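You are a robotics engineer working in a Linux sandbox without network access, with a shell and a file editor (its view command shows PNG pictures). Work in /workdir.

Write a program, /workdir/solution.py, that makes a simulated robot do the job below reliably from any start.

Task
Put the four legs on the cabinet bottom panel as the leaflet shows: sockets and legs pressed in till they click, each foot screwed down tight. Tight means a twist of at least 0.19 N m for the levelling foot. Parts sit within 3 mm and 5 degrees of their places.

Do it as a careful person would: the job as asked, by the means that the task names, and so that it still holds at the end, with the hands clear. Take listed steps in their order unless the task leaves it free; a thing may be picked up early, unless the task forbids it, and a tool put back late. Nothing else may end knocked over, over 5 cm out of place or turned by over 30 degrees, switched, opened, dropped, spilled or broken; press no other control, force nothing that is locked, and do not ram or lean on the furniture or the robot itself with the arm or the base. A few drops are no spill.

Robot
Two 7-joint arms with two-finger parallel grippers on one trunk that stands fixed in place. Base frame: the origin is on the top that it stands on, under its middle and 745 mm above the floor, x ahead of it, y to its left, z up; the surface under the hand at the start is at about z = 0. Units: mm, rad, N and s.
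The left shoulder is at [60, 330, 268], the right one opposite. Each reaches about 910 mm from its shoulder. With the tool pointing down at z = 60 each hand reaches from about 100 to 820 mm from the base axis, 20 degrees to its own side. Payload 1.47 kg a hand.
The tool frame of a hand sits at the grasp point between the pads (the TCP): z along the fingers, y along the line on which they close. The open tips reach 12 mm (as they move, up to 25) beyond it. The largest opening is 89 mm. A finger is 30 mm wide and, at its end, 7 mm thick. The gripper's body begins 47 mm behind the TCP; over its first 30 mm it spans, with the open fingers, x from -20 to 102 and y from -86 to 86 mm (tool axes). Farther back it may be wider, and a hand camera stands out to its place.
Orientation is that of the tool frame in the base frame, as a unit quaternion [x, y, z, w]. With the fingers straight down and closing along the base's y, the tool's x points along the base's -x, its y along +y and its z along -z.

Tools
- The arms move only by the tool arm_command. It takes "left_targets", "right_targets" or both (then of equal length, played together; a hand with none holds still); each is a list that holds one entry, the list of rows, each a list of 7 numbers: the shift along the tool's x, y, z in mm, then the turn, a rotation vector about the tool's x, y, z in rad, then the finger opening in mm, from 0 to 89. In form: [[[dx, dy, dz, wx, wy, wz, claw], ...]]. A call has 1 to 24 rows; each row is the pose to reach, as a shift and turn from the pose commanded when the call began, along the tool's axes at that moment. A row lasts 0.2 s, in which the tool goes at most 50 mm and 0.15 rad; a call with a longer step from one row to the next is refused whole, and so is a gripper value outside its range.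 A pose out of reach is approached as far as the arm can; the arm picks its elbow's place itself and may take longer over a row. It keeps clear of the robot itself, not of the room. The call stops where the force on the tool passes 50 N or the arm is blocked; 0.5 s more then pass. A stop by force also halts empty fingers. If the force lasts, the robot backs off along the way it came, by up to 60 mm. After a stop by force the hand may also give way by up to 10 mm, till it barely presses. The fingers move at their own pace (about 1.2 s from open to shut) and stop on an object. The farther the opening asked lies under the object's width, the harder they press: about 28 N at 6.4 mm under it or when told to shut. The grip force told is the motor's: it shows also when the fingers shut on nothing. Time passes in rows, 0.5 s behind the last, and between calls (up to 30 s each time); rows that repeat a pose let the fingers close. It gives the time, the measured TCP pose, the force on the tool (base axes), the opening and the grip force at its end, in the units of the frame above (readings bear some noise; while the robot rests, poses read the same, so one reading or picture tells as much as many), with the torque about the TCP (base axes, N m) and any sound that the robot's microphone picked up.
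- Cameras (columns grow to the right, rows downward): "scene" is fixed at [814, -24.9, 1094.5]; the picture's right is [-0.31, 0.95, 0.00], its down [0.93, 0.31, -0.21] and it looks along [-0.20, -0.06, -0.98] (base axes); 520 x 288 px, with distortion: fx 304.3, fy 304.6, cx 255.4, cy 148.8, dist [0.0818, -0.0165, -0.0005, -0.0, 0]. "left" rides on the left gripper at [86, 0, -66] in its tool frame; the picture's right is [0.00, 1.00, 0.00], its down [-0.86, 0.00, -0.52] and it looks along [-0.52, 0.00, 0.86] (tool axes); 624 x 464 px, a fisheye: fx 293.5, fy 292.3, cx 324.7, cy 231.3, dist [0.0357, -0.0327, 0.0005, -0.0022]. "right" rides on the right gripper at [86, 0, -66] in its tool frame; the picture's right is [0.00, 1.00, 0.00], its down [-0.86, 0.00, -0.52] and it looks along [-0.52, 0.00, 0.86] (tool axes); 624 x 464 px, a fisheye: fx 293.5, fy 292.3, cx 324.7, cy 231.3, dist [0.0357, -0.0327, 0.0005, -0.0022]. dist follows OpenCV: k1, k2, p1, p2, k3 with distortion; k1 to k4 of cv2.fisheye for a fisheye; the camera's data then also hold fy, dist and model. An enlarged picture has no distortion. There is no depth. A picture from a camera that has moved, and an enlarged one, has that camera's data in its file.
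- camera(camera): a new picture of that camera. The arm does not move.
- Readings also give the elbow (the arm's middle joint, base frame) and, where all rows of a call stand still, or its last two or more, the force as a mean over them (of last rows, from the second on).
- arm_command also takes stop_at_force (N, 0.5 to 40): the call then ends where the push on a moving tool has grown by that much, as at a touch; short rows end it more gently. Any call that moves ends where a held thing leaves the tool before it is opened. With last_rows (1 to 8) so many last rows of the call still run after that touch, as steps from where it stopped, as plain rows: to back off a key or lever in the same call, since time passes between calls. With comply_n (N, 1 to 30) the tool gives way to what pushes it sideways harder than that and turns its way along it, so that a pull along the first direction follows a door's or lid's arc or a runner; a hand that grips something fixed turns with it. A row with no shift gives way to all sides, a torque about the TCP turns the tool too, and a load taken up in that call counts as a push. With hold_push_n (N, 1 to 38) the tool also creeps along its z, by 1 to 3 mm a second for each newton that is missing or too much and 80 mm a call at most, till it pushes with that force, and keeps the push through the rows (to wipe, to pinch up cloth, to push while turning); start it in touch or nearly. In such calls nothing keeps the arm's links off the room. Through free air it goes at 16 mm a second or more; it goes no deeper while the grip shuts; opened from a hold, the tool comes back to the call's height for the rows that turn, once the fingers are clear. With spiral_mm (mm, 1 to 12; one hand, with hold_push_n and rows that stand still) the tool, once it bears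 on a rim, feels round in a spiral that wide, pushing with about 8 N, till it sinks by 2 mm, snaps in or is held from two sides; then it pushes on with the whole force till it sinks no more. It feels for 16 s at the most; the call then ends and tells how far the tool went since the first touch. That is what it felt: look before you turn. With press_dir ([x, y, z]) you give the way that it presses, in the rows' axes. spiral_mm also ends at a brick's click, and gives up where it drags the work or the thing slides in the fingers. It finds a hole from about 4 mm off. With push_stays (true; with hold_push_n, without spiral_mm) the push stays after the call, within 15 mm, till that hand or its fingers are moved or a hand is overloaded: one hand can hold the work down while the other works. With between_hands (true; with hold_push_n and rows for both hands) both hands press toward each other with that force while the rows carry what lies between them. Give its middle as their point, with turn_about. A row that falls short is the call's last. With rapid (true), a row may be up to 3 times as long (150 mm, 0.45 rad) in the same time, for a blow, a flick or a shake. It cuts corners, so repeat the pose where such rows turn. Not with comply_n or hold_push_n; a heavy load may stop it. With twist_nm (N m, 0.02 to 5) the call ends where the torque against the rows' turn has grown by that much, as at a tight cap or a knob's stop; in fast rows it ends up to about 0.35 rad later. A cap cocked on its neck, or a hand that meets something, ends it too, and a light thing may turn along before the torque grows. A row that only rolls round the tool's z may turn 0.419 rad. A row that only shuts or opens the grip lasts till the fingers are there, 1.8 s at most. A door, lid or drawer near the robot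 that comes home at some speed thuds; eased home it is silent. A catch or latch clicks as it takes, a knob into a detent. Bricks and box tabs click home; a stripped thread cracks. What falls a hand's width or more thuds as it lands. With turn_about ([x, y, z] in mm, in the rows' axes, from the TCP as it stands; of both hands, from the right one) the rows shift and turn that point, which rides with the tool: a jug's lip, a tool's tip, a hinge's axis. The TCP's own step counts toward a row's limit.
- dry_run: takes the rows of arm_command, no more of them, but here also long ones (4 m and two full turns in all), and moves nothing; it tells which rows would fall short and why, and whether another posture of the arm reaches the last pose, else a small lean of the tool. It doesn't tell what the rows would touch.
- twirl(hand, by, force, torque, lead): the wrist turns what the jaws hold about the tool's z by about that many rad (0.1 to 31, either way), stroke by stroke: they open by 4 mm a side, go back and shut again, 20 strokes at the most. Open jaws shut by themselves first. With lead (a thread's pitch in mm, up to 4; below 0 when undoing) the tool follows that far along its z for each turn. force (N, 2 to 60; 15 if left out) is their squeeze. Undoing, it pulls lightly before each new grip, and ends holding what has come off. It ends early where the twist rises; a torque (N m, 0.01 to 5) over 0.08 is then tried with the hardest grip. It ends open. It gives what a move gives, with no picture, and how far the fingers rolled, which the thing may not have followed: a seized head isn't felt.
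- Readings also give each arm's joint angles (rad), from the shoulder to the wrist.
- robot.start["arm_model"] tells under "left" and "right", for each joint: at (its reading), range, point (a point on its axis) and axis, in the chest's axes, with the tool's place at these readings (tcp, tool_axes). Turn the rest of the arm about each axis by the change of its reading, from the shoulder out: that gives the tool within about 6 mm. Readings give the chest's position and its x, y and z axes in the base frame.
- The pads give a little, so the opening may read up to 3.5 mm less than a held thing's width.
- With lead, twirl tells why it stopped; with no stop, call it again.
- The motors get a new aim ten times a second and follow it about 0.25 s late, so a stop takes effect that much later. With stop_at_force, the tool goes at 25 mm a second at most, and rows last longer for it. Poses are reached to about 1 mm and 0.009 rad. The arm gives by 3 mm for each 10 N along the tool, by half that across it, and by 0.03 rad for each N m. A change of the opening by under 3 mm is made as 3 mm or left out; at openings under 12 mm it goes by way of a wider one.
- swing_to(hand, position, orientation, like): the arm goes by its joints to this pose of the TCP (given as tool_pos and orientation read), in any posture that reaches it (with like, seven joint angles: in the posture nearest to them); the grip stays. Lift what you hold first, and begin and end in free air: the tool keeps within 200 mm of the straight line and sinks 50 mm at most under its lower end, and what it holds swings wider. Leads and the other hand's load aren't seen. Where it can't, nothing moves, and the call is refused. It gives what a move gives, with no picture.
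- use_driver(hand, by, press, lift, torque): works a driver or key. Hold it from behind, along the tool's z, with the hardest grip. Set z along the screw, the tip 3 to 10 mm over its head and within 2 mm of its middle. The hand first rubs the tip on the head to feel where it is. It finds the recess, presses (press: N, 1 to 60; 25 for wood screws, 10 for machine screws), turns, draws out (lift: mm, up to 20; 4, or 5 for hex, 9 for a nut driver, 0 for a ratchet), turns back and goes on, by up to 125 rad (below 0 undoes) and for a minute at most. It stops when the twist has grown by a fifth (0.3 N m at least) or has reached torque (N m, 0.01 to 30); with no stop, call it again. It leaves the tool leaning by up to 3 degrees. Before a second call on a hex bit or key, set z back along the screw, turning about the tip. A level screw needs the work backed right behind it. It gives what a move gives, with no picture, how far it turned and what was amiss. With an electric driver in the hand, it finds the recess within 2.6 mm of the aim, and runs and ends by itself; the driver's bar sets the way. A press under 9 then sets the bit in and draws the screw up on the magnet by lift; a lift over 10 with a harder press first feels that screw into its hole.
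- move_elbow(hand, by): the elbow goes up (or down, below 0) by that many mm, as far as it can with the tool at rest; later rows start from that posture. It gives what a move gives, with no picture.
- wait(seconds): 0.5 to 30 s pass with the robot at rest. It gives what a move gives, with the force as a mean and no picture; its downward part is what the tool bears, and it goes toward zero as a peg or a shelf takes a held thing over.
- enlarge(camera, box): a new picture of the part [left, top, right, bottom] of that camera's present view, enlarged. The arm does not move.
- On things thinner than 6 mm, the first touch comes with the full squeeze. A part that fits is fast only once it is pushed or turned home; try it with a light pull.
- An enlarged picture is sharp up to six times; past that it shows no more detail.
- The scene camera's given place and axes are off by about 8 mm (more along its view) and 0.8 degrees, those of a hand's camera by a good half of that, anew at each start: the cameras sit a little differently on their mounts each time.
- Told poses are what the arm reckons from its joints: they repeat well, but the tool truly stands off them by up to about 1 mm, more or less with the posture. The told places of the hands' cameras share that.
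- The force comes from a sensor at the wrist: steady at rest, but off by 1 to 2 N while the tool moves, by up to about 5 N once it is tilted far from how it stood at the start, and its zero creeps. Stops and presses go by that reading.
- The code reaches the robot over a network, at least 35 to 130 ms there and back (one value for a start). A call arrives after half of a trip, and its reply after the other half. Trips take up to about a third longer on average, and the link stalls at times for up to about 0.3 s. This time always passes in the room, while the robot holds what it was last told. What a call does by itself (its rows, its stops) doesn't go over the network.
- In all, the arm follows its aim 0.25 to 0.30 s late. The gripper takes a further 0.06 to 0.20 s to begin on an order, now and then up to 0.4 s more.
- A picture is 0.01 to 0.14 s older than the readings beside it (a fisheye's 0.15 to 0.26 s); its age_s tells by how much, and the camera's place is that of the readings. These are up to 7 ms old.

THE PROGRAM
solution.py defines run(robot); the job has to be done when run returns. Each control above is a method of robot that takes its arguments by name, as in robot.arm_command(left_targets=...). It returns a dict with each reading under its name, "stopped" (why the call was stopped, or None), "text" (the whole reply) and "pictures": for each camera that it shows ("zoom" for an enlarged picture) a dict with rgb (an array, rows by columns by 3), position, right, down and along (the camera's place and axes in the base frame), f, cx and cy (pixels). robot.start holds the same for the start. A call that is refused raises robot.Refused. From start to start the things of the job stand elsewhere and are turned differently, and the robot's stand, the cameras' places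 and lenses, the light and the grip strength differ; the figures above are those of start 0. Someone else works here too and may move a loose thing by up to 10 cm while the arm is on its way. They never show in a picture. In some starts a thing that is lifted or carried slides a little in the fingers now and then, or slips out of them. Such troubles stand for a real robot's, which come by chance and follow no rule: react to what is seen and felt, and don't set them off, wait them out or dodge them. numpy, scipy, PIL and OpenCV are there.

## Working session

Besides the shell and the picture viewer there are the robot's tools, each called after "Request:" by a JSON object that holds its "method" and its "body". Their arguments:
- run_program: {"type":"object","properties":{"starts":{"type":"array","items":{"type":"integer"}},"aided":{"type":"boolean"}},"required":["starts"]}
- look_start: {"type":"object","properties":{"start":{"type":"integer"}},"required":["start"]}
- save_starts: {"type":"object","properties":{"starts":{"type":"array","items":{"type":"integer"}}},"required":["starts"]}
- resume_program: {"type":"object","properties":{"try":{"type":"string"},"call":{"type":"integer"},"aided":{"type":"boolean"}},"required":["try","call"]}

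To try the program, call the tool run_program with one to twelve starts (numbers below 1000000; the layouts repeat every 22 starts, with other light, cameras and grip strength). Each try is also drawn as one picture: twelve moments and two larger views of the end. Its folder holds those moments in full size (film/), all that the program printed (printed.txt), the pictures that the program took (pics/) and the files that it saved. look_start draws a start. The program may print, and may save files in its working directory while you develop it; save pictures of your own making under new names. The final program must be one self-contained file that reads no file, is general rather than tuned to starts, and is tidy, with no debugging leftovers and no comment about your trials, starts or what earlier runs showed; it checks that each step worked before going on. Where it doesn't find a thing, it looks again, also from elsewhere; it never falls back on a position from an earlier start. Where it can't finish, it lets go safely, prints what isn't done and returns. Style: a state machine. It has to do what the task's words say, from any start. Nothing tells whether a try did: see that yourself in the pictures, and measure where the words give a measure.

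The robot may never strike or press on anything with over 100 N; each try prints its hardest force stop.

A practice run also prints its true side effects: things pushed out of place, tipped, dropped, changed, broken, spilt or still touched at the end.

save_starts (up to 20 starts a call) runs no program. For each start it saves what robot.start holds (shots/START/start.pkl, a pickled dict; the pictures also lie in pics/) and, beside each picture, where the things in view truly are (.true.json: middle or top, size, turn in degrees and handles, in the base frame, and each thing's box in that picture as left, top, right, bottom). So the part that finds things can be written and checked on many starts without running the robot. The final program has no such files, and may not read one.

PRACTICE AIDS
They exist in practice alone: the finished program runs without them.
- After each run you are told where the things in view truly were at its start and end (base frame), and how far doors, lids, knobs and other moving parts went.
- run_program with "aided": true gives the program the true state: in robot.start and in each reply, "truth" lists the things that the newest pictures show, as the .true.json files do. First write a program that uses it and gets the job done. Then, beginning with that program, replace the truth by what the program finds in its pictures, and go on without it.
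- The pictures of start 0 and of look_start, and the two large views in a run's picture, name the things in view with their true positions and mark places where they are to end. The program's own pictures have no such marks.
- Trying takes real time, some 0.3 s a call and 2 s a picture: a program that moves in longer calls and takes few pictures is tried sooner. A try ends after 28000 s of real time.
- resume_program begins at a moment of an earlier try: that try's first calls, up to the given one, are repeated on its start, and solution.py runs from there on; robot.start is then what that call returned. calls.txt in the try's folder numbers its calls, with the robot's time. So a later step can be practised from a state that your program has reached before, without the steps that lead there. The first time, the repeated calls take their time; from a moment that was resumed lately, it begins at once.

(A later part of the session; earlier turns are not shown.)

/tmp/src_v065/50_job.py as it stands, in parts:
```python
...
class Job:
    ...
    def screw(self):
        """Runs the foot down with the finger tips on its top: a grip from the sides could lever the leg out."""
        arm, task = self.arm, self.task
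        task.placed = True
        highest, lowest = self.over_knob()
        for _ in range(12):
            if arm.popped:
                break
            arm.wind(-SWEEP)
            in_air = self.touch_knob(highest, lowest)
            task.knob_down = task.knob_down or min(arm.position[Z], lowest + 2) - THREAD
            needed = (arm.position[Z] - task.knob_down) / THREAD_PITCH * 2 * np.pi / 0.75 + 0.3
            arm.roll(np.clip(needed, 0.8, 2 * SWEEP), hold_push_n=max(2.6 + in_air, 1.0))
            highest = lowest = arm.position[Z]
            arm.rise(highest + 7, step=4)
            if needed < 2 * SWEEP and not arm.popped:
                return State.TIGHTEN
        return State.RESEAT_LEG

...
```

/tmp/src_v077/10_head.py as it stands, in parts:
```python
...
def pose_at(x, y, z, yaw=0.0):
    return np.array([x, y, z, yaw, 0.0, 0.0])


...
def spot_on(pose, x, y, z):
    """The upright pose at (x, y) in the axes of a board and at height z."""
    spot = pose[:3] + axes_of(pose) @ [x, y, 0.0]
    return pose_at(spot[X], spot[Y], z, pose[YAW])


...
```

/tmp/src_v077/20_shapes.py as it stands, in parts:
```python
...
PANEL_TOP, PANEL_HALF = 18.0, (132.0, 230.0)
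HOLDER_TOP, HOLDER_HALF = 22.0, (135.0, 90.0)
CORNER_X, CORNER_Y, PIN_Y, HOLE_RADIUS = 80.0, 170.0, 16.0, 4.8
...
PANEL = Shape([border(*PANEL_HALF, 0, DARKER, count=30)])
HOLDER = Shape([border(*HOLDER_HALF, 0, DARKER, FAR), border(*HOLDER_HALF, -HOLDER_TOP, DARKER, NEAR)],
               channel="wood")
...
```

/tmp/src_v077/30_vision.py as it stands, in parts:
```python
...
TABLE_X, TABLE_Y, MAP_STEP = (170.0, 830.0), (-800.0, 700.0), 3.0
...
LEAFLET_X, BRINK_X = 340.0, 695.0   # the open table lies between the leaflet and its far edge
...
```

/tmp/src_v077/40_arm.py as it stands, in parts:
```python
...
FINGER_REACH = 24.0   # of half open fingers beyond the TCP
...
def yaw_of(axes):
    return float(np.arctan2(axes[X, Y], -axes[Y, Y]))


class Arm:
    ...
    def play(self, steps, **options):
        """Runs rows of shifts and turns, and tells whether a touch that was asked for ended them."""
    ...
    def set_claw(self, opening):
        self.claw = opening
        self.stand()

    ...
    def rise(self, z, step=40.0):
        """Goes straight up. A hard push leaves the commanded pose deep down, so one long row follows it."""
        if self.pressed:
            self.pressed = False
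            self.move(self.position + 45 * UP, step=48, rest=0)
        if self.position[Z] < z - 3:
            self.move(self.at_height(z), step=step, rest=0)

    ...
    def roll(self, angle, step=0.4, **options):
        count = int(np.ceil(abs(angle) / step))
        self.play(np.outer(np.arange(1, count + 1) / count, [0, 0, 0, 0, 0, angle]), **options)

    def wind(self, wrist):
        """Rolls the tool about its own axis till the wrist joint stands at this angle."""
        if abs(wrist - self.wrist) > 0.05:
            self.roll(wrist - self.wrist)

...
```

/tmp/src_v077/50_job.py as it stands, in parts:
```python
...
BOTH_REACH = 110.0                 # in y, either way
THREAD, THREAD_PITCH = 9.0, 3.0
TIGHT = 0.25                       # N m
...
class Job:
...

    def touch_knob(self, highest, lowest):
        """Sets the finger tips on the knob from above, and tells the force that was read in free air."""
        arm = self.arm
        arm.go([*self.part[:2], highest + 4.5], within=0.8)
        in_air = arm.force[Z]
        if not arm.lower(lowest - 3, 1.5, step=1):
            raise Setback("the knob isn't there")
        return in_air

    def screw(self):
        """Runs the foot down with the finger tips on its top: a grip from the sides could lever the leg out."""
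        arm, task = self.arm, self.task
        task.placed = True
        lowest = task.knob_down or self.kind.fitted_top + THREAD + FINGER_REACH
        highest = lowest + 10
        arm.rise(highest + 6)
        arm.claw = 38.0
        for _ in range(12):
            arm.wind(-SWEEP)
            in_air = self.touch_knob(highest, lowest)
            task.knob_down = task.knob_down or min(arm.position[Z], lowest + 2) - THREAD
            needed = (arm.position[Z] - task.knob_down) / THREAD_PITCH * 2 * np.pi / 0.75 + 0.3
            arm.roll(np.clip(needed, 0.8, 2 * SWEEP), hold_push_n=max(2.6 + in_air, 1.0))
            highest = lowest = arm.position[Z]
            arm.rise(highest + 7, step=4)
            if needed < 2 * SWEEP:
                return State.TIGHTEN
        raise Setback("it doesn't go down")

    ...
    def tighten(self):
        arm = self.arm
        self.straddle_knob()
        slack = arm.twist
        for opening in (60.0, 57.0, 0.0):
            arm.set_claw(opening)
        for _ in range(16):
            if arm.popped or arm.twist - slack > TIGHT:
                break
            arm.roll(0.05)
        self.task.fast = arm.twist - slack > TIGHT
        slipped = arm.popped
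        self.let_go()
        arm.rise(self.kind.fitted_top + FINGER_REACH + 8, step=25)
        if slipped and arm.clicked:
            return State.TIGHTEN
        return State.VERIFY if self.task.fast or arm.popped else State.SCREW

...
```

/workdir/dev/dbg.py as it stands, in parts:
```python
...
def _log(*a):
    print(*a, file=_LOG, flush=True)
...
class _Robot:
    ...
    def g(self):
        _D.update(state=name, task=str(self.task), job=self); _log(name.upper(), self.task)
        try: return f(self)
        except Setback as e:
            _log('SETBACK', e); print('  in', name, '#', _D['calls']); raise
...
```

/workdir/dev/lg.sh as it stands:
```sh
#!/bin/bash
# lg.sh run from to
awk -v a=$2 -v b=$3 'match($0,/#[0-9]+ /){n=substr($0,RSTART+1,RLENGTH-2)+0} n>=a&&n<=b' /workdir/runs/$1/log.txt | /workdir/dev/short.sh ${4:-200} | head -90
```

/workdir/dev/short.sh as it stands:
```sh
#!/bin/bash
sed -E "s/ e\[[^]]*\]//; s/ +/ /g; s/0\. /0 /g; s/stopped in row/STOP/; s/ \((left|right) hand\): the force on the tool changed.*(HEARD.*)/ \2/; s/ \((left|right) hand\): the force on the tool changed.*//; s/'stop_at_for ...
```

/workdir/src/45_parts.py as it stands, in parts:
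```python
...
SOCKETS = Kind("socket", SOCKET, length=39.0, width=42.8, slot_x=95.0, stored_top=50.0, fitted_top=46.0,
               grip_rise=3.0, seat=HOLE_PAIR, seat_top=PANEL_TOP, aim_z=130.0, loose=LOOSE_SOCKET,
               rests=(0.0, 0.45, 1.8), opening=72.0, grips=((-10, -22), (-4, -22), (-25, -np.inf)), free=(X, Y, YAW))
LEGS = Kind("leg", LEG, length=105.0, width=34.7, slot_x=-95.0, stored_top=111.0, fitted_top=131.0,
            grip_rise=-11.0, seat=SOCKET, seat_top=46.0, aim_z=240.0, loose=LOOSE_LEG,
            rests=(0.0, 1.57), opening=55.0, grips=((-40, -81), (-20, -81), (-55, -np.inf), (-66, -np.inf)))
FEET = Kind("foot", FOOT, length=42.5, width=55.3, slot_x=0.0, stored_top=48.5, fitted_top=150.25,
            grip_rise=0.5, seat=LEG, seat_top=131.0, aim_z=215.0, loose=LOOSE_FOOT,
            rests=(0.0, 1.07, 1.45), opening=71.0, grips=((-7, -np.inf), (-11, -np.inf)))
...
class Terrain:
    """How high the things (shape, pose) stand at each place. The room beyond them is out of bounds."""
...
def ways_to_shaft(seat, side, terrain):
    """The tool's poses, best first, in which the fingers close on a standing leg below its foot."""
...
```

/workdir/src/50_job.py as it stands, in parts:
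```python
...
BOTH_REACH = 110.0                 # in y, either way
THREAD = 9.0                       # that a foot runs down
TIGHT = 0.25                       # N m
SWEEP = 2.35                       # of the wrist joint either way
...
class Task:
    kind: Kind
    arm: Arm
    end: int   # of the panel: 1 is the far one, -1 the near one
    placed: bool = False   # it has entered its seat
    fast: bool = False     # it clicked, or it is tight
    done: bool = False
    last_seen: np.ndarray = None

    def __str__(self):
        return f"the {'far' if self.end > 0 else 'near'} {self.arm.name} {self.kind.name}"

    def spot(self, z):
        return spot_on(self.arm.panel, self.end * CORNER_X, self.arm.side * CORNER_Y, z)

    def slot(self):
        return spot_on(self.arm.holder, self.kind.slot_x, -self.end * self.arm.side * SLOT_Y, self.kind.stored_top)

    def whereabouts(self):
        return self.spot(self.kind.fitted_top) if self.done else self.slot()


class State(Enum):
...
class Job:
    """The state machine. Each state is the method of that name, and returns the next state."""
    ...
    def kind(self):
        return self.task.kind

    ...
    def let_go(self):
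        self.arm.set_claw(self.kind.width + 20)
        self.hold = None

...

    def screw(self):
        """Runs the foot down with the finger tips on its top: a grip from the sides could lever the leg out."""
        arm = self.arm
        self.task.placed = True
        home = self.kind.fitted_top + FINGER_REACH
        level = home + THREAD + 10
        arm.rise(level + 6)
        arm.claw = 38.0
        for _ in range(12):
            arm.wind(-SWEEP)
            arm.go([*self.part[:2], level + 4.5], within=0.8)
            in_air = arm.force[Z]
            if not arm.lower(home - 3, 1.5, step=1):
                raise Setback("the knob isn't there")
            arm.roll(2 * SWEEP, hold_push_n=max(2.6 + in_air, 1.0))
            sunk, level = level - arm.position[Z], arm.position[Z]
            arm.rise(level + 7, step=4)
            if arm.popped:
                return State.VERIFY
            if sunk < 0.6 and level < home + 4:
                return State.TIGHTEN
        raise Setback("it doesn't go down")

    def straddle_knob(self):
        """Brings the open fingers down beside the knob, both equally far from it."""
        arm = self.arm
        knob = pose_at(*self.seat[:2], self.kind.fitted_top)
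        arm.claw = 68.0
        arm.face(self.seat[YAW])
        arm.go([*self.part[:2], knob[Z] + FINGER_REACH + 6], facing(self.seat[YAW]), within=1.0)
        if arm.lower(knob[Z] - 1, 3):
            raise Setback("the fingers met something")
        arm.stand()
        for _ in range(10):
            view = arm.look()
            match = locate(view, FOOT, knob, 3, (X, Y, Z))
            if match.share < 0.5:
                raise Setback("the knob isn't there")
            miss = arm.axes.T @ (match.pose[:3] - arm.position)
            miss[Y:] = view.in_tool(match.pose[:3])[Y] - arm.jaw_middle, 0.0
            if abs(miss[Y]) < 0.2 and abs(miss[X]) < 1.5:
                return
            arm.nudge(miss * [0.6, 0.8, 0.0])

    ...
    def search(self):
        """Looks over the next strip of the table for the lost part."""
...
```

```bash
cd /workdir; dev/lg.sh 085_start313 5 40 190
```

```text
 #5 look 0 right [('leg', [405.0, -245.0, 79.0], 20.0, 0), ('foot', [405.0, -245.0, 129.0], 140.0, 0)]
 locate ['FOOT'] [ 405.87 -244.31 150.05] [0 0 0.] moved [-0.26 0.34 -0.2 ] share 0.74
 #6 781.1 r n4 [-0.02 -0.74 0 0 0 0 68. ] -> [405.7, -244.0, 149.7] tilt[-4 -2] F[0.4, 0.4, -0.5] T[-0.09, 0.07, 0.0] g68.4 j7 0.25 
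 #7 look 1 right [('leg', [405.0, -245.0, 79.0], 20.0, 0), ('foot', [405.0, -245.0, 129.0], 140.0, 0)]
 locate ['FOOT'] [ 406.01 -244.5 150.07] [0 0 0.] moved [-0.12 0.14 -0.18] share 0.71
 #8 782.7 r n4 [ 0.18 0.22 0 0 0 0 68. ] -> [406.0, -244.1, 149.6] tilt[-4 -2] F[0.4, 0.3, -0.6] T[-0.06, 0.08, 0.0] g68.4 j7 0.25 
 #9 look 2 right [('leg', [405.0, -245.0, 79.0], 20.0, 0), ('foot', [405.0, -245.0, 129.0], 140.0, 0)]
 locate ['FOOT'] [ 406.13 -244.31 150.06] [0 0 0.] moved [ 0 0.33 -0.19] share 0.75
 #10 784.3 r n2 [ 0 0 0 0 0 0 60.] -> [406.1, -244.1, 149.5] tilt[-4 -2] F[0.5, 0.6, -0.5] T[-0.1, 0.09, -0.01] g60.5 j7 0.25 
 #11 785.3 r n2 [ 0 0 0 0 0 0 57.] -> [406.1, -244.1, 149.5] tilt[-4 -2] F[0.4, 0.4, -0.3] T[-0.09, 0.07, -0.01] g57.2 j7 0.25 
 #12 786.7 r n2 [0 0 0 0 0 0 0.] -> [406.0, -244.6, 149.7] tilt[-4 -4] F[0.4, 0.4, 0.0] T[-0.12, 0.08, 0.0] g55.6 j7 0.25 
 #13 788.9 r n8 [0 0 0 0 0 0 0.] {push: 15, 'push_stays': True} -> [408.5, -244.2, 149.9] tilt[ 0 -4] F[-3.5, -0.9, 15.4] T[-0.19, 0.18, 0.0] g55.6 j7 0.25 HEARD pop
 #14 790.1 r n3 [0 1.05 0 0 0 0 0 ] {push: 15, 'push_stays': True} -> [408.3, -244.6, 149.9] tilt[4 0] F[-2.9, 0.3, 14.4] T[-0.1, 0.13, 0.01] g55.6 j7 0.25 
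 #15 791.8 r n2 [ 0 0 0 0 0 0 75.3] -> [406.3, -246.0, 142.6] tilt[-4 0] F[0.1, 0.9, -0.5] T[-0.16, 0.03, -0.01] g74.9 j7 0.24 
 #16 look 3 right [('leg', [405.0, -245.0, 79.0], 21.0, 0), ('foot', [405.0, -245.0, 129.0], 141.0, 0)]
```

```bash
cd /workdir; grep "hold_push" runs/084_start313/log.txt runs/082_start313/log.txt | grep -v press_dir | sed -E 's/.*(#[0-9]+).*float64\(([0-9.]{1,3}).*(F\[[^]]*\]) (T\[[^]]*\]).*(j7 [-0-9.]+) e\[[^]]*\]/\1 \2 \3 \4 \5/'; cat /tmp/sk.py; python3 /tmp/sk.py 080 | cut -c1-200
```

```text
#4 2.4 F[0.7, 1.8, 2.7] T[-0.06, -0.01, 0.01] j7 2.33  
#9 2.4 F[1.4, 0.8, 2.6] T[-0.08, 0.01, -0.02] j7 2.35  
#14 2.2 F[1.0, 0.9, 2.7] T[-0.05, 0.04, -0.02] j7 2.35  
#20 2.7 F[0.9, 0.6, 3.0] T[-0.15, 0.04, 0.02] j7 2.34  
#25 2.1 F[0.2, 1.2, 2.6] T[-0.04, 0.02, 0.01] j7 2.34  
#30 2.4 F[0.7, 0.8, 1.0] T[-0.05, 0.1, -0.03] j7 2.36  
#36 2.8 F[0.6, 1.7, 4.9] T[-0.01, 0.02, 0.01] j7 2.35  HEARD pop
#25 2.1 F[0.2, 1.1, 1.4] T[-0.13, 0.02, -0.01] j7 2.27  
#30 2.2 F[0.8, 1.1, 2.5] T[-0.11, 0.0, 0.01] j7 2.35  
#68 2.5 F[0.5, 0.7, 3.1] T[-0.07, 0.14, 0.03] j7 2.27  HEARD pop
#93 2.3 F[0.5, 0.7, 2.3] T[-0.04, 0.02, -0.02] j7 2.26  HEARD pop
#119 1.9 F[0.3, 1.0, 2.3] T[-0.06, 0.01, 0.01] j7 2.26  HEARD pop
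#144 2.3 F[-0.3, 1.3, 3.5] T[-0.14, 0.01, 0.07] j7 2.27  
#148 2.2 F[-1.2, 0.7, 5.2] T[-0.22, 0.12, 0.03] j7 2.34  HEARD pop
#173 2.3 F[0.1, 0.2, 2.7] T[-0.14, -0.09, -0.02] j7 2.27  HEARD pop
import re,glob,sys
import numpy as np
pat=sys.argv[1]
for f in sorted(glob.glob(f'runs/{pat}*/log.txt')):
    L=open(f).read().split('\n'); state=''; cur=None; out=[]
    for l in L:
        if re.match('[A-Z_]+ the',l):
            state=l.split()[0]
            if state=='SCREW': cur=dict(t=[],e=[],a=[],tw=[],pop='',name=''.join(w[0] for w in l.split()[2:4])); out.append(cur)
            if state=='TIGHTEN' and cur: cur['tw'].append('|')
        m=re.search(r"n(\d+) \[([^]]*)\].*-> \[([^]]*)\].*F\[([^]]*)\] T\[([^]]*)\]",l)
        if not m or cur is None: continue
        r=np.array(m[2].split(),float); z=float(m[3].split(',')[2]); T=float(m[5].split(',')[2])
        if state=='SCREW':
            if 'stop_at' in l: cur['t'].append(z)
            if 'hold_push' in l: cur['e'].append(z); cur['a'].append(r[5])
        if state=='TIGHTEN' and r[6]==0 and r[5]>0: cur['tw'].append('%d'%round(T*100))
        if state in('SCREW','TIGHTEN') and 'pop' in l: cur['tw'].append('POP' if state=='TIGHTEN' else 'POPSCREW')
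    for c in out:
        if c['e']: print(f[14:-8],c['name'],c['t'][0],' '.join('%.1f'%d for d in -np.diff([c['t'][0]]+c['e'])),'(%.1f)'%c['a'][-1],'end',c['e'][-1],' '.join(c['tw']))
    for c in out:
        if len(c['e'])==len(c['t'])>5:
            A=globals().setdefault('A',[]); B=globals().setdefault('B',[]); C=globals().setdefault('C',[])
            A+= list((np.array(c['t'])-c['e'])[1:5]); B+=list(-np.diff(c['e'])[:4]); C+=list(np.array(c['t'][1:])-c['e'][:-1])
for n,v in (('touch-end',A),('end-end',B),('touch-prev end',C)): print(n,len(v),np.mean(v).round(2),np.std(v).round(2),np.percentile(v,[0,2,10,90,100]).round(2))
311 fl 183.2 1.3 1.6 1.7 1.4 1.0 1.8 0.1 (1.1) end 174.3 | 3 3 3 7 9 13 17 20 21 24 32
311 nl 183.3 1.7 1.8 1.4 1.4 1.6 1.2 (2.8) end 174.2 | 9 14 17 20 24 25 32
311 fr 182.9 1.6 1.0 1.5 1.7 1.3 1.7 0.2 (1.1) end 173.9 | 16 18 21 26
311 nr 183.1 1.1 1.6 1.4 1.4 1.0 2.0 0.1 (2.8) end 174.5 | 16 21 24 28
312 fl 183.4 0.9 1.6 1.4 1.5 1.3 1.4 0.4 (2.8) end 174.9 | 16 17 22 26
312 nl 183.6 1.3 1.6 1.6 1.5 1.2 1.6 0.1 (0.9) end 174.7 | 16 20 23 27
312 fr 183.4 1.7 1.6 1.4 1.6 1.7 0.9 (2.5) end 174.5 | 16 19 22 25 29
312 nr 183.6 1.9 1.6 1.3 1.7 1.5 1.0 (3.1) end 174.6 | 12 16 18 24 27
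313 fl 183.9 1.7 1.5 1.8 1.2 1.5 1.5 (3.4) end 174.7 | 3 3 3 5 8 11 15 18 22 25 29
313 nl 183.4 1.6 1.6 1.8 1.5 1.4 0.8 (3.1) end 174.7 | 16 18 24 27
313 fr 185.5 1.8 1.5 1.5 1.5 1.1 1.4 (4.1) end 176.7 | 18 22 26
313 nr 184.9 1.4 1.6 2.1 1.1 1.3 1.1 (4.2) end 176.3 | 2 3 2 2 2 2 2 2 3 3 0 POP
314 fl 184.2 1.9 1.2 1.4 1.5 1.2 1.2 0.7 (2.2) end 175.1 | 5 4 5 6 9 11 17 17 21 28
314 nl 183.9 1.0 1.4 1.5 1.3 1.7 1.6 0.5 (1.4) end 174.9 | 4 5 4 2 POP | 3 POP | 4 4 4 5 5 4 4 4 4 4 3 6 9 12 16 18
314 nl 174.5 0.1 (0.8) end 174.4 | 23 26
314 fr 183.7 1.7 1.5 1.5 1.8 1.2 1.3 (4.2) end 174.7 | 19 22 26 29
314 nr 183.7 1.6 1.6 1.5 1.6 1.3 1.6 (4.2) end 174.5 | 6 5 6 6 5 5 6 6 5 4 4 4 5 7 13 14
314 nr 174.4 -0.0 (0.8) end 174.4 | 19 23 24 30
315 fl 183.4 1.2 1.5 1.5 1.2 1.6 1.6 0.4 (0.8) end 174.4 | 17 19 24 26 29
315 nl 183.6 1.3 1.6 1.2 1.5 1.5 1.3 0.5 (2.5) end 174.7 | 12 16 19 22 27
315 fr 184.7 1.8 1.1 1.6 1.3 1.5 1.3 0.4 (1.4) end 175.7 | 4 6 10 12 17 21 25 26 32
315 nr 183.4 0.6 1.3 1.7 1.6 1.8 1.1 -0.1 (2.5) end 175.4 | 22 27 30
316 fl 183.7 2.2 1.3 1.5 1.2 1.6 1.3 (4.5) end 174.6 | 4 4 3 4 4 8 11 15 16 22 24 29
316 nl 183.6 1.2 1.5 1.3 1.6 1.5 1.8 0.2 (0.9) end 174.5 | 7 11 16 19 23 27
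316 fr 184.1 1.9 1.4 1.7 1.5 1.6 0.8 (2.8) end 175.2 | 3 3 2 3 3 3 3 3 4 8 11 14 20 20 26
316 nr 184.1 1.7 1.2 1.3 1.4 1.5 1.5 0.5 (1.4) end 175.0 | 4 5 9 13 15 21 22 29
317 fl 183.5 1.5 1.1 1.5 1.2 1.5 2.1 -0.1 (2.0) end 174.7 | 16 21 23 27
317 nl 183.7 1.4 1.2 2.1 0.8 1.4 1.8 0.2 (2.0) end 174.8 | 18 19 23 24 31
317 fr 183.5 1.7 1.3 1.4 1.6 1.7 1.3 -0.0 (0.9) end 174.5 | 15 18 22 24 30
317 nr 183.5 1.7 1.6 1.0 1.6 1.4 1.7 0.1 (0.8) end 174.4 | 14 17 21 22 29
318 fl 183.9 1.3 1.4 1.6 1.4 1.2 1.5 0.3 (2.2) end 175.2 | 9 15 17 22 25
318 nl 183.7 1.3 1.8 1.6 1.2 1.8 1.0 (3.6) end 175.0 | 10 15 19 22 26
318 fr 183.9 1.8 1.5 1.7 1.5 1.4 1.0 (3.6) end 175.0 | 11 17 18 23 26 31
318 nr 183.7 1.2 1.4 1.6 1.5 1.8 1.4 -0.0 (0.9) end 174.8 | 16 19 22 25 29
319 fl 183.5 1.5 1.4 1.8 1.3 1.6 1.2 -0.0 (0.8) end 174.7 | 19 23 27
319 nl 183.4 1.9 1.1 1.4 1.3 1.8 1.4 -0.0 (0.9) end 174.5 | 22 25 28
319 fr 183.6 1.1 1.4 1.5 1.8 1.6 1.2 0.3 (0.9) end 174.7 | 21 23 27
319 nr 183.3 1.2 1.3 1.4 1.0 1.8 1.5 0.3 (2.5) end 174.8 | 20 23 26
320 fl 183.0 1.9 1.3 1.4 1.4 2.0 1.0 (4.2) end 174.0 | 18 20 23 26 30
320 nl 182.9 1.5 1.7 1.6 1.7 1.6 0.6 (3.4) end 174.2 | 18 21 26 29
320 fr 183.5 1.5 1.7 1.3 1.6 1.8 1.0 (3.1) end 174.6 | 12 16 17 23 27
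320 nr 183.6 1.5 1.6 1.9 1.4 1.1 1.3 0.2 (0.8) end 174.6 | 15 19 20 26
321 fl 183.1 1.2 1.5 1.6 0.8 1.5 1.5 0.6 (2.5) end 174.4 | 11 15 19 21 26
321 nl 183.2 1.4 1.4 1.4 1.5 1.2 1.3 0.3 (2.8) end 174.7 | 14 20 23 27
321 fr 183.4 1.7 1.3 1.9 1.4 1.7 1.1 (3.1) end 174.3 | 14 17 21 26
321 nr 183.4 1.6 1.9 1.2 1.8 1.5 0.8 (2.5) end 174.6 | 17 19 25
322 fl 182.1 1.2 1.2 1.3 1.4 1.4 1.3 0.7 (3.1) end 173.6 | 15 19 20 26
322 nl 182.8 2.1 1.7 1.6 1.4 1.5 0.9 (2.2) end 173.6 | 12 18 19 24 27
322 fr 183.8 1.9 1.5 1.2 1.3 1.5 1.4 0.3 (0.8) end 174.7 | 9 11 15 19 23 27
322 nr 183.7 1.3 1.5 1.2 1.5 1.7 1.2 0.7 (2.2) end 174.6 | 16 19 24
touch-end 192 1.54 0.24 [0.8  1.   1.2  1.89 2.  ]
end-end 192 1.47 0.22 [0.8  1.   1.2  1.79 2.1 ]
touch-prev end 269 0.06 0.2 [-0.6 -0.4 -0.2  0.3  0.6]
```

```bash
cd /workdir; cat > /tmp/hz.py <<'EOF'
import re,glob,sys
import numpy as np
from collections import Counter
N=Counter();P=Counter()
for f in sorted(glob.glob('runs/0*/log.txt')):
    n=int(f[5:8])
    if n<50 or 66<=n<=72 or n>80: continue
    L=open(f).read().split('\n'); state=''; seq=None
    for i,l in enumerate(L):
        if re.match('[A-Z_]+ the',l): state=l.split()[0]; seq=[]; task=''.join(w[0] for w in l.split()[2:4])
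        m=re.search(r"n(\d+) \[([^]]*)\].*-> \[([^]]*)\] tilt\[([^]]*)\] F\[([^]]*)\] T\[([^]]*)\] g([\d.]+)",l)
        if not m or state!='TIGHTEN': continue
        r=np.array(m[2].split(),float); F=np.array(m[5].split(','),float); T=float(m[6].split(',')[2])
        if r[6]>0 and r[6]<70: F0=F
        if r[6]==0:
            key='close' if r[5]==0 else ('free' if seq and seq[-1][0]<7 else 'tight')
            seq.append((round(T*100),round(float(np.hypot(*(F-F0)[:2])),1)))
            N[key]+=1
            if 'pop' in l:
                P[key]+=1
                res=[x for x in L[i+1:i+4] if 'snap' in x]
                print(f[5:-8],task,key,r[5],m[7],'resnap' if res else 'NO',seq)
print(N,P)
EOF
python3 /tmp/hz.py | cut -c1-220
```

```text
050_start47 nl free 0.05 55.6 resnap [(0, 0.1), (0, 0.5)]
050_start47 nr free 0.05 55.3 resnap [(-5, 2.9), (0, 1.0)]
050_start50 fr tight 0.05 55.6 resnap [(-1, 0.2), (10, 0.2), (15, 0.2), (-1, 0.6)]
050_start50 nr free 0.05 55.2 resnap [(-1, 0.4), (2, 0.3), (1, 0.4), (1, 0.3), (1, 0.4), (2, 0.1), (2, 0.3), (-2, 0.1)]
056_start23 fl close 0.0 55.3 resnap [(0, 0.5)]
056_start23 nl free 0.05 55.6 resnap [(-1, 0.3), (-1, 0.1)]
056_start23 fr close 0.0 55.6 resnap [(0, 0.2)]
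058_start100 nr tight 0.05 55.6 resnap [(-3, 3.0), (15, 3.4), (0, 1.3)]
058_start106 nl tight 0.05 55.6 resnap [(0, 0.3), (13, 0.3), (16, 0.5), (18, 0.8), (24, 3.4), (0, 1.0)]
059_start102 nr close 0.0 55.4 resnap [(-1, 0.2)]
059_start50 nr tight 0.05 55.6 resnap [(-1, 0.6), (13, 0.3), (18, 0.3), (-2, 0.4)]
060_start100 fr close 0.0 55.6 resnap [(0, 0.8)]
060_start102 fr free 0.05 55.4 resnap [(0, 0.3), (4, 0.2), (4, 0.2), (3, 0.4), (4, 0.4), (2, 2.1)]
060_start102 fr tight 0.05 55.1 resnap [(1, 0.2), (3, 0.2), (5, 0.2), (8, 0.5), (11, 0.7), (15, 0.5), (20, 0.4), (-1, 0.6)]
060_start102 nr free 0.05 55.4 resnap [(0, 0.1), (5, 0.5), (2, 0.6), (5, 0.4), (3, 0.3), (4, 0.4), (3, 0.2), (1, 1.3)]
060_start102 nr free 0.05 55.4 resnap [(0, 0.1), (4, 0.1), (3, 0.4), (4, 1.0), (4, 0.9), (0, 0.6)]
060_start43 nl tight 0.05 55.8 resnap [(2, 0.4), (19, 0.6), (23, 0.6), (26, 0.8), (1, 0.5)]
060_start43 nr free 0.05 55.8 resnap [(0, 0.3), (1, 0.4)]
060_start50 fl tight 0.05 55.6 resnap [(0, 0.3), (9, 0.2), (13, 0.3), (2, 0.3)]
060_start50 nr tight 0.05 55.6 resnap [(-2, 0.5), (1, 0.3), (1, 0.6), (2, 0.3), (1, 0.3), (2, 0.8), (5, 0.3), (10, 0.5), (-2, 0.2)]
064_start202 fl tight 0.05 55.7 resnap [(-1, 0.2), (9, 0.3), (13, 0.1), (16, 0.1), (21, 0.1), (24, 2.5), (-1, 0.2)]
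064_start50 fr close 0.0 55.6 resnap [(-1, 0.2)]
065_start41 fl tight 0.05 55.6 resnap [(1, 3.1), (12, 0.6), (1, 0.5)]
080_start313 nr free 0.05 55.6 NO [(-1, 0.3), (2, 0.6), (3, 1.1), (2, 0.9), (2, 0.5), (2, 0.6), (2, 0.3), (2, 0.4), (2, 0.6), (3, 0.4), (3, 0.8), (0, 0.5)]
080_start314 nl free 0.05 54.9 resnap [(2, 0.3), (4, 0.3), (5, 0.1), (4, 0.1), (2, 0.4)]
080_start314 nl free 0.05 55.6 resnap [(0, 1.2), (3, 1.4)]
Counter({'tight': 755, 'free': 482, 'close': 237}) Counter({'free': 11, 'tight': 10, 'close': 5})
```

```bash
cd /workdir; cat src/45_parts.py; cat src/10_head.py
```

```text
# ---------------------------------------------------------------- holding

@dataclass(frozen=True, eq=False)
class Kind:
    name: str
    shape: Shape
    length: float
    width: float        # between the fingers
    slot_x: float       # where its two slots lie along a holder
    stored_top: float   # the height of its top in a holder
    fitted_top: float   # and on the panel
    grip_rise: float    # of the TCP over its top
    seat: Shape         # what takes it
    seat_top: float
    aim_z: float        # of the TCP, so that the camera sees the seat past it
    loose: Shape
    rests: tuple        # the tilts at which it can be let go
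    opening: float      # of the fingers round a fallen one
    grips: tuple        # for a fallen one: the height along it, and the least height that the fingers may reach
    free: tuple = (X, Y)   # what a picture tells of its pose


SOCKETS = Kind("socket", SOCKET, length=39.0, width=42.8, slot_x=95.0, stored_top=50.0, fitted_top=46.0,
               grip_rise=3.0, seat=HOLE_PAIR, seat_top=PANEL_TOP, aim_z=130.0, loose=LOOSE_SOCKET,
               rests=(0.0, 0.45, 1.8), opening=72.0, grips=((-10, -22), (-4, -22), (-25, -np.inf)), free=(X, Y, YAW))
LEGS = Kind("leg", LEG, length=105.0, width=34.7, slot_x=-95.0, stored_top=111.0, fitted_top=131.0,
            grip_rise=-11.0, seat=SOCKET, seat_top=46.0, aim_z=240.0, loose=LOOSE_LEG,
            rests=(0.0, 1.57), opening=55.0, grips=((-40, -81), (-20, -81), (-55, -np.inf), (-66, -np.inf)))
FEET = Kind("foot", FOOT, length=42.5, width=55.3, slot_x=0.0, stored_top=48.5, fitted_top=150.25,
            grip_rise=0.5, seat=LEG, seat_top=131.0, aim_z=215.0, loose=LOOSE_FOOT,
            rests=(0.0, 1.07, 1.45), opening=71.0, grips=((-7, -np.inf), (-11, -np.inf)))


@dataclass
class Hold:
    """Where a part's top lies in the tool's frame, its axes there, and how far off the camera sees it."""
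    offset: np.ndarray
    axes: np.ndarray
    bias: np.ndarray
    askew: bool = False   # the part has to be gripped anew before it can be fitted

    @classmethod
    def of(cls, arm, pose, seen, askew=False):
        return cls(arm.axes.T @ (pose[:3] - arm.position), arm.axes.T @ axes_of(pose),
                   arm.axes.T @ (seen[:3] - pose[:3]), askew)

    def pose(self, arm):
        return pose_of(arm.position + arm.axes @ self.offset, arm.axes @ self.axes)

    def follow(self, arm, view, kind):
        """Takes the hold anew from a picture, and tells whether the part has slid in the fingers."""
        if not arm.holding:
            raise Setback("it has slipped out of the fingers")
        before = self.pose(arm) + np.r_[arm.axes @ self.bias, 0, 0, 0]
        match = refit_held(view, kind.shape, before, kind.free)
        if match.share < 0.5:
            return False
        self.offset = arm.axes.T @ (match.pose[:3] - arm.position) - self.bias
        self.axes = arm.axes.T @ axes_of(match.pose)
        self.askew = tilt_of(-self.axes[:, Z]) > 0.1
        return apart(match.pose, before) > 0.7 or np.abs(match.pose - before)[YAW:].max() > 0.02

    def tool_for(self, pose):
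        axes = axes_of(pose) @ self.axes.T
        return pose[:3] - axes @ self.offset, axes


def block(*spans):
    """Points that fill a box."""
    lines = [np.linspace(low, high, int(abs(high - low) / 16) + 2) for low, high in spans]
    return np.stack(np.meshgrid(*lines), -1).reshape(-1, 3)


def hand_points(opening):
    """Points that fill the fingers, the gripper's body, the camera and the wrist, in the tool's frame."""
    half = opening / 2
    finger = np.vstack([block((-15, 15), (half, half + 9), (0, FINGER_REACH)),
                        block((-15, 15), (half, half + 18), (-20, 0)),
                        block((-18, 18), (half, half + 40), (-PALM, -20))])
    return np.vstack([finger, finger * [1, -1, 1], block((-22, 22), (-86, 86), (-77, -PALM)),
                      block((22, 102), (-30, 30), (-120, -PALM)), block((-45, 45), (-45, 45), (-200, -77)),
                      block((-70, 70), (-70, 70), (-300, -200))])


LEAFLET_SLOPE = 2.75   # it leans back toward the robot


class Terrain:
    """How high the things (shape, pose) stand at each place. The room beyond them is out of bounds."""

    def __init__(self, things):
        ground, ys = table_grid(0.0), [pose[Y] for shape, pose in things if shape is HOLDER]
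        self.heights = np.clip((LEAFLET_X - ground[..., X]) * LEAFLET_SLOPE, 0.0, 300.0)
        self.heights[(ground[..., Y] < min(ys) - 150) | (ground[..., Y] > max(ys) + 150)] = 1000.0
        self.heights[ground[..., X] > BRINK_X + 110] = 1000.0
        for shape, pose in things:
            away = np.abs((ground - pose[:3]) @ axes_of(pose))[..., :2]
            tiers = [(np.linalg.norm(away, axis=-1) - radius, high) for radius, _, high in shape.bodies]
            for beyond, high in tiers or [((away - np.abs(shape.points).max(0)[:2]).max(-1), 0.0)]:
                self.heights = np.maximum(self.heights, (pose[Z] + high) * (beyond < 3))

    def clears(self, points):
        cells = (points[:, :2] - [TABLE_X[0], TABLE_Y[0]]) / MAP_STEP
        return (points[:, Z] > ndimage.map_coordinates(self.heights, cells.T, order=0, mode="nearest") + 1).all()


MOST_LEAN = 1.05
APPROACH = 45.0   # along the fingers, to and from a part
SHAFT_Z = 96.0    # at which leaning fingers pass under a fitted foot
YAWS, BENDS = np.radians(np.arange(-180, 180, 15)), np.radians(np.arange(-170, 180, 10))


def best_first(ways):
    return [(position, axes) for _, position, axes in sorted(ways, key=lambda way: way[0])]


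def grips_along(kind, along):
    """Where fingers that point this way can grip a part, in its own frame, and how far short of a full grip."""
    for (height, floor), short in product(kind.grips, (0, 5, 10, 15, 20)):
        tcp = height * UP - short * along
        lowest = tcp[Z] + min(FINGER_REACH * along[Z], -PALM * along[Z]) - 15 * abs(along[X])
        if lowest > floor and ((kind.loose.points - tcp) @ along).min() > 3 - PALM:
            yield tcp, short


def ways_to_pick(kind, pose, terrain):
    """The tool's poses, best first, in which it can take a fallen part and then turn it upright."""
    hand, ways = hand_points(kind.opening), []
    for bend in BENDS:
        bent = facing() @ turn(ASIDE, bend)
        grips = []
        for tcp, short in grips_along(kind, bent[:, Z]):
            stands = abs(bend) < MOST_LEAN and (tcp[Z] + hand @ bent[Z]).min() > 3 - kind.length
            grips.append((bend ** 2 + 0.02 * short + 2 * (not stands), tcp))
        for spin in YAWS:
            spun = axes_of(pose) @ turn(UP, spin)
            axes = spun @ bent
            lean = tilt_of(-axes[:, Z])
            for cost, tcp in sorted(grips, key=lambda grip: grip[0]) if lean < MOST_LEAN else ():
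                position = pose[:3] + spun @ tcp
                if all(terrain.clears(position + (hand - back * UP) @ axes.T) for back in (0, APPROACH)):
                    ways.append((cost + lean ** 2 + 0.03 * abs(yaw_of(axes)), position, axes))
                    break
    return best_first(ways)


def ways_to_shaft(seat, side, terrain):
    """The tool's poses, best first, in which the fingers close on a standing leg below its foot."""
    hand, ways = hand_points(FEET.opening), []
    for yaw in YAWS:
        axes = facing(yaw) @ turn(ASIDE, MOST_LEAN)
        position = np.r_[seat[:2], SHAFT_Z] - 8 * axes[:, Z]
        if all(terrain.clears(position + (hand - back * UP) @ axes.T) for back in (0, APPROACH)):
            ways.append((abs(wrap(yaw + side * 1.3)), position, axes))
    return best_first(ways)


def ways_to_set_down(kind, hold, spot, side, terrain):
    """The tool's poses, best first, in which a held part stands at a spot, or else lies with its top to one side."""
    bend = np.arctan2(hold.axes[X, Z], -hold.axes[Z, Z])
    hand, part, ways = hand_points(kind.opening), hold.offset + kind.loose.points @ hold.axes.T, []
    for rest, off, yaw in product(kind.rests, (0.0, 0.06, 0.12, 0.3, 0.5), YAWS):
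        lean = bend - np.copysign(rest + off, bend)
        if abs(lean) > MOST_LEAN or (rest == 0 and off > 0.15):
            continue
        axes = facing(yaw) @ turn(ASIDE, lean)
        points, top = part @ axes.T, axes @ hold.axes[:, Z]
        position = np.r_[spot[:2] - points[:, :2].mean(0), PANEL_TOP - points[:, Z].min()]
        if terrain.clears(position + 3 * UP + hand @ axes.T):
            ways.append((5 * (rest + off) - side * top[Y] + 0.01 * abs(yaw), position, axes))
    return best_first(ways)


"""Fits four sockets, four legs and four levelling feet to a cabinet's bottom panel.

Lengths are in mm, angles in rad and forces in N. A pose of a thing is the array
[x, y, z, yaw, pitch, roll] of the middle of its top face in the base frame.
"""
import re
from collections import Counter
from dataclasses import dataclass
from enum import Enum, auto
from itertools import product

import cv2
import numpy as np
from scipy import ndimage
from scipy.optimize import least_squares
from scipy.spatial.transform import Rotation

X, Y, Z, YAW, PITCH, ROLL = range(6)
ASIDE, UP = np.array([0.0, 1.0, 0.0]), np.array([0.0, 0.0, 1.0])
TOOL_DOWN = np.diag([-1.0, 1.0, -1.0])


def turn(axis, angle):
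    return Rotation.from_rotvec(np.asarray(axis, float) * angle).as_matrix()


def wrap(angle, period=2 * np.pi):
    return (angle + period / 2) % period - period / 2


def pose_at(x, y, z, yaw=0.0):
    return np.array([x, y, z, yaw, 0.0, 0.0])


def axes_of(pose):
    return Rotation.from_euler("ZYX", pose[3:]).as_matrix()


def pose_of(top, axes):
    return np.r_[top, Rotation.from_matrix(axes).as_euler("ZYX")]


def tilt_of(direction):
    return float(np.arccos(np.clip(direction[Z], -1.0, 1.0)))


def spot_on(pose, x, y, z):
    """The upright pose at (x, y) in the axes of a board and at height z."""
    spot = pose[:3] + axes_of(pose) @ [x, y, 0.0]
    return pose_at(spot[X], spot[Y], z, pose[YAW])


def apart(a, b):
    return float(np.hypot(a[X] - b[X], a[Y] - b[Y]))
```

```bash
cd /workdir; cat src/*.py > /tmp/cur.py; cat > /tmp/w.py <<'EOF'
import sys; sys.path.insert(0,'/tmp')
from cur import *
print(LEAFLET_X,BRINK_X,TABLE_X,TABLE_Y,CORNER_X,CORNER_Y)
panel=pose_at(485,-75,PANEL_TOP); holders=[pose_at(463,289,HOLDER_TOP,-.05),pose_at(485,-425,HOLDER_TOP)]
for side in (1,-1):
  for end in (1,-1):
    things=[(PANEL,panel)]+[(HOLDER,h) for h in holders]
    seat=spot_on(panel,end*CORNER_X,side*CORNER_Y,131)
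    for s in (1,-1):
      for e in (1,-1):
        if (s,e)!=(side,end):
            for k in (SOCKETS,LEGS,FEET): things.append((k.loose,spot_on(panel,e*CORNER_X,s*CORNER_Y,k.fitted_top)))
    T=Terrain(things)
    ws=ways_to_shaft(seat,side,T)
    print(side,end,[(round(np.degrees(yaw_of(a))),a[:,Z].round(1).tolist()) for p,a in ws])
EOF
python3 /tmp/w.py
```

```text
340.0 695.0 (170.0, 830.0) (-800.0, 700.0) 80.0 170.0
1 1 [(-60, [0.4, -0.8, -0.5]), (-90, [-0.0, -0.9, -0.5]), (-120, [-0.4, -0.8, -0.5]), (60, [0.4, 0.8, -0.5]), (75, [0.2, 0.8, -0.5]), (90, [0.0, 0.9, -0.5]), (120, [-0.4, 0.8, -0.5]), (105, [-0.2, 0.8, -0.5])]
1 -1 [(-90, [-0.0, -0.9, -0.5]), (-120, [-0.4, -0.8, -0.5]), (90, [0.0, 0.9, -0.5]), (120, [-0.4, 0.8, -0.5]), (105, [-0.2, 0.8, -0.5])]
-1 1 [(60, [0.4, 0.8, -0.5]), (120, [-0.4, 0.8, -0.5]), (-60, [0.4, -0.8, -0.5]), (-75, [0.2, -0.8, -0.5]), (-90, [-0.0, -0.9, -0.5]), (-120, [-0.4, -0.8, -0.5]), (-105, [-0.2, -0.8, -0.5])]
-1 -1 [(120, [-0.4, 0.8, -0.5]), (-90, [-0.0, -0.9, -0.5]), (-120, [-0.4, -0.8, -0.5]), (-105, [-0.2, -0.8, -0.5])]
```

```bash
cd /workdir; python3 - <<'EOF'
import re
new=open('src/50_job.py').read(); old=open('/tmp/src_v077/50_job.py').read()
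def block(s,a,b): return s[s.index(a):s.index(b)]
oldb=block(old,'    def touch_knob','    def straddle_knob')
new=new.replace(block(new,'    def screw','    def straddle_knob'),oldb)
new=new.replace("THREAD = 9.0                       # that a foot runs down","THREAD, THREAD_PITCH = 9.0, 3.0")
new=new.replace("    last_seen: np.ndarray = None\n","    last_seen: np.ndarray = None\n    knob_down: float = None   # the height of the TCP with the finger tips on a foot that is screwed home\n")
new=new.replace("        for _ in range(10):\n            if arm.popped or","        for _ in range(16):\n            if arm.popped or")
new=new.replace("""        for _ in range(12):
            arm.wind(-SWEEP)
""","""        for _ in range(12):
            if arm.popped:
                return State.VERIFY
            arm.wind(-SWEEP)
""")
new=new.replace("            if needed < 2 * SWEEP:\n","            if needed < 2 * SWEEP and not arm.popped:\n")
open('src/50_job.py','w').write(new)
EOF
diff /tmp/src_v077/50_job.py src/50_job.py
cat > dev/reseat.py <<'EOF'


_t0 = Job.tighten
_forced = set()
def _t1(self):
    if self.task in _forced: return _t0(self)
    _forced.add(self.task); _log('FORCED POP')
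    arm = self.arm
    self.straddle_knob()
    arm.set_claw(0.0)
    for d in ([0, 2, -1], [0, -2, -1], [2, 0, -1.5]):
        if not arm.popped: arm.play(np.outer([1, 1], [*d, 0, 0, 0]))
    arm.roll(0.05)
    self.let_go()
    arm.rise(self.kind.fitted_top + FINGER_REACH + 8, step=25)
    print('forced', self.task, arm.last_sound)
    return State.VERIFY
Job.tighten = _t1
EOF
dev/build.sh dev/reseat.py
```

```text
48a49
>     RESEAT_LEG = auto()
306a308,309
>             if arm.popped:
>                 return State.VERIFY
314c317
<             if needed < 2 * SWEEP:
---
>             if needed < 2 * SWEEP and not arm.popped:
363c366
<             return State.GIVE_UP
---
>             return State.RESEAT_LEG
404a408,433
>     def grip_leaning(self, position, axes):
>         arm = self.arm
>         arm.lean_in(position - APPROACH * axes[:, Z], axes)
>         arm.move(position, step=3, stop_at_force=5)
>         if np.linalg.norm(arm.position - position) > 8:
>             raise Setback("the fingers met something")
>         arm.set_claw(0.0)
>         if not arm.holding:
>             raise Setback("the grip failed")
> 
>     def reseat_leg(self):
>         """Presses a leg back into its catch. A push on its foot doesn't do that, so the hand leans in below it."""
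>         arm = self.arm
>         self.task.fast, arm.claw = False, FEET.opening
>         others = [(shape, pose) for shape, pose in self.known_things() if apart(pose, self.seat) > 30]
>         way = arm.first_way(self.seat, ways_to_shaft(self.seat, arm.side, Terrain(others)))
>         if way is None:
>             return State.GIVE_UP
>         self.grip_leaning(*way)
>         for force in (23, 32):
>             if not arm.clicked:
>                 arm.push(force, rows=10, comply_n=1.5, press_dir=(-UP @ arm.axes).tolist())
>         arm.set_claw(FEET.opening)
>         self.withdraw()
>         return State.VERIFY
> 
475,482c504
<         position, axes = way
<         arm.lean_in(position - APPROACH * axes[:, Z], axes)
<         arm.move(position, step=3, stop_at_force=5)
<         if np.linalg.norm(arm.position - position) > 8:
<             raise Setback("the fingers met something")
<         arm.set_claw(0.0)
<         if not arm.holding:
<             raise Setback("the grip failed")
---
>         self.grip_leaning(*way)
```

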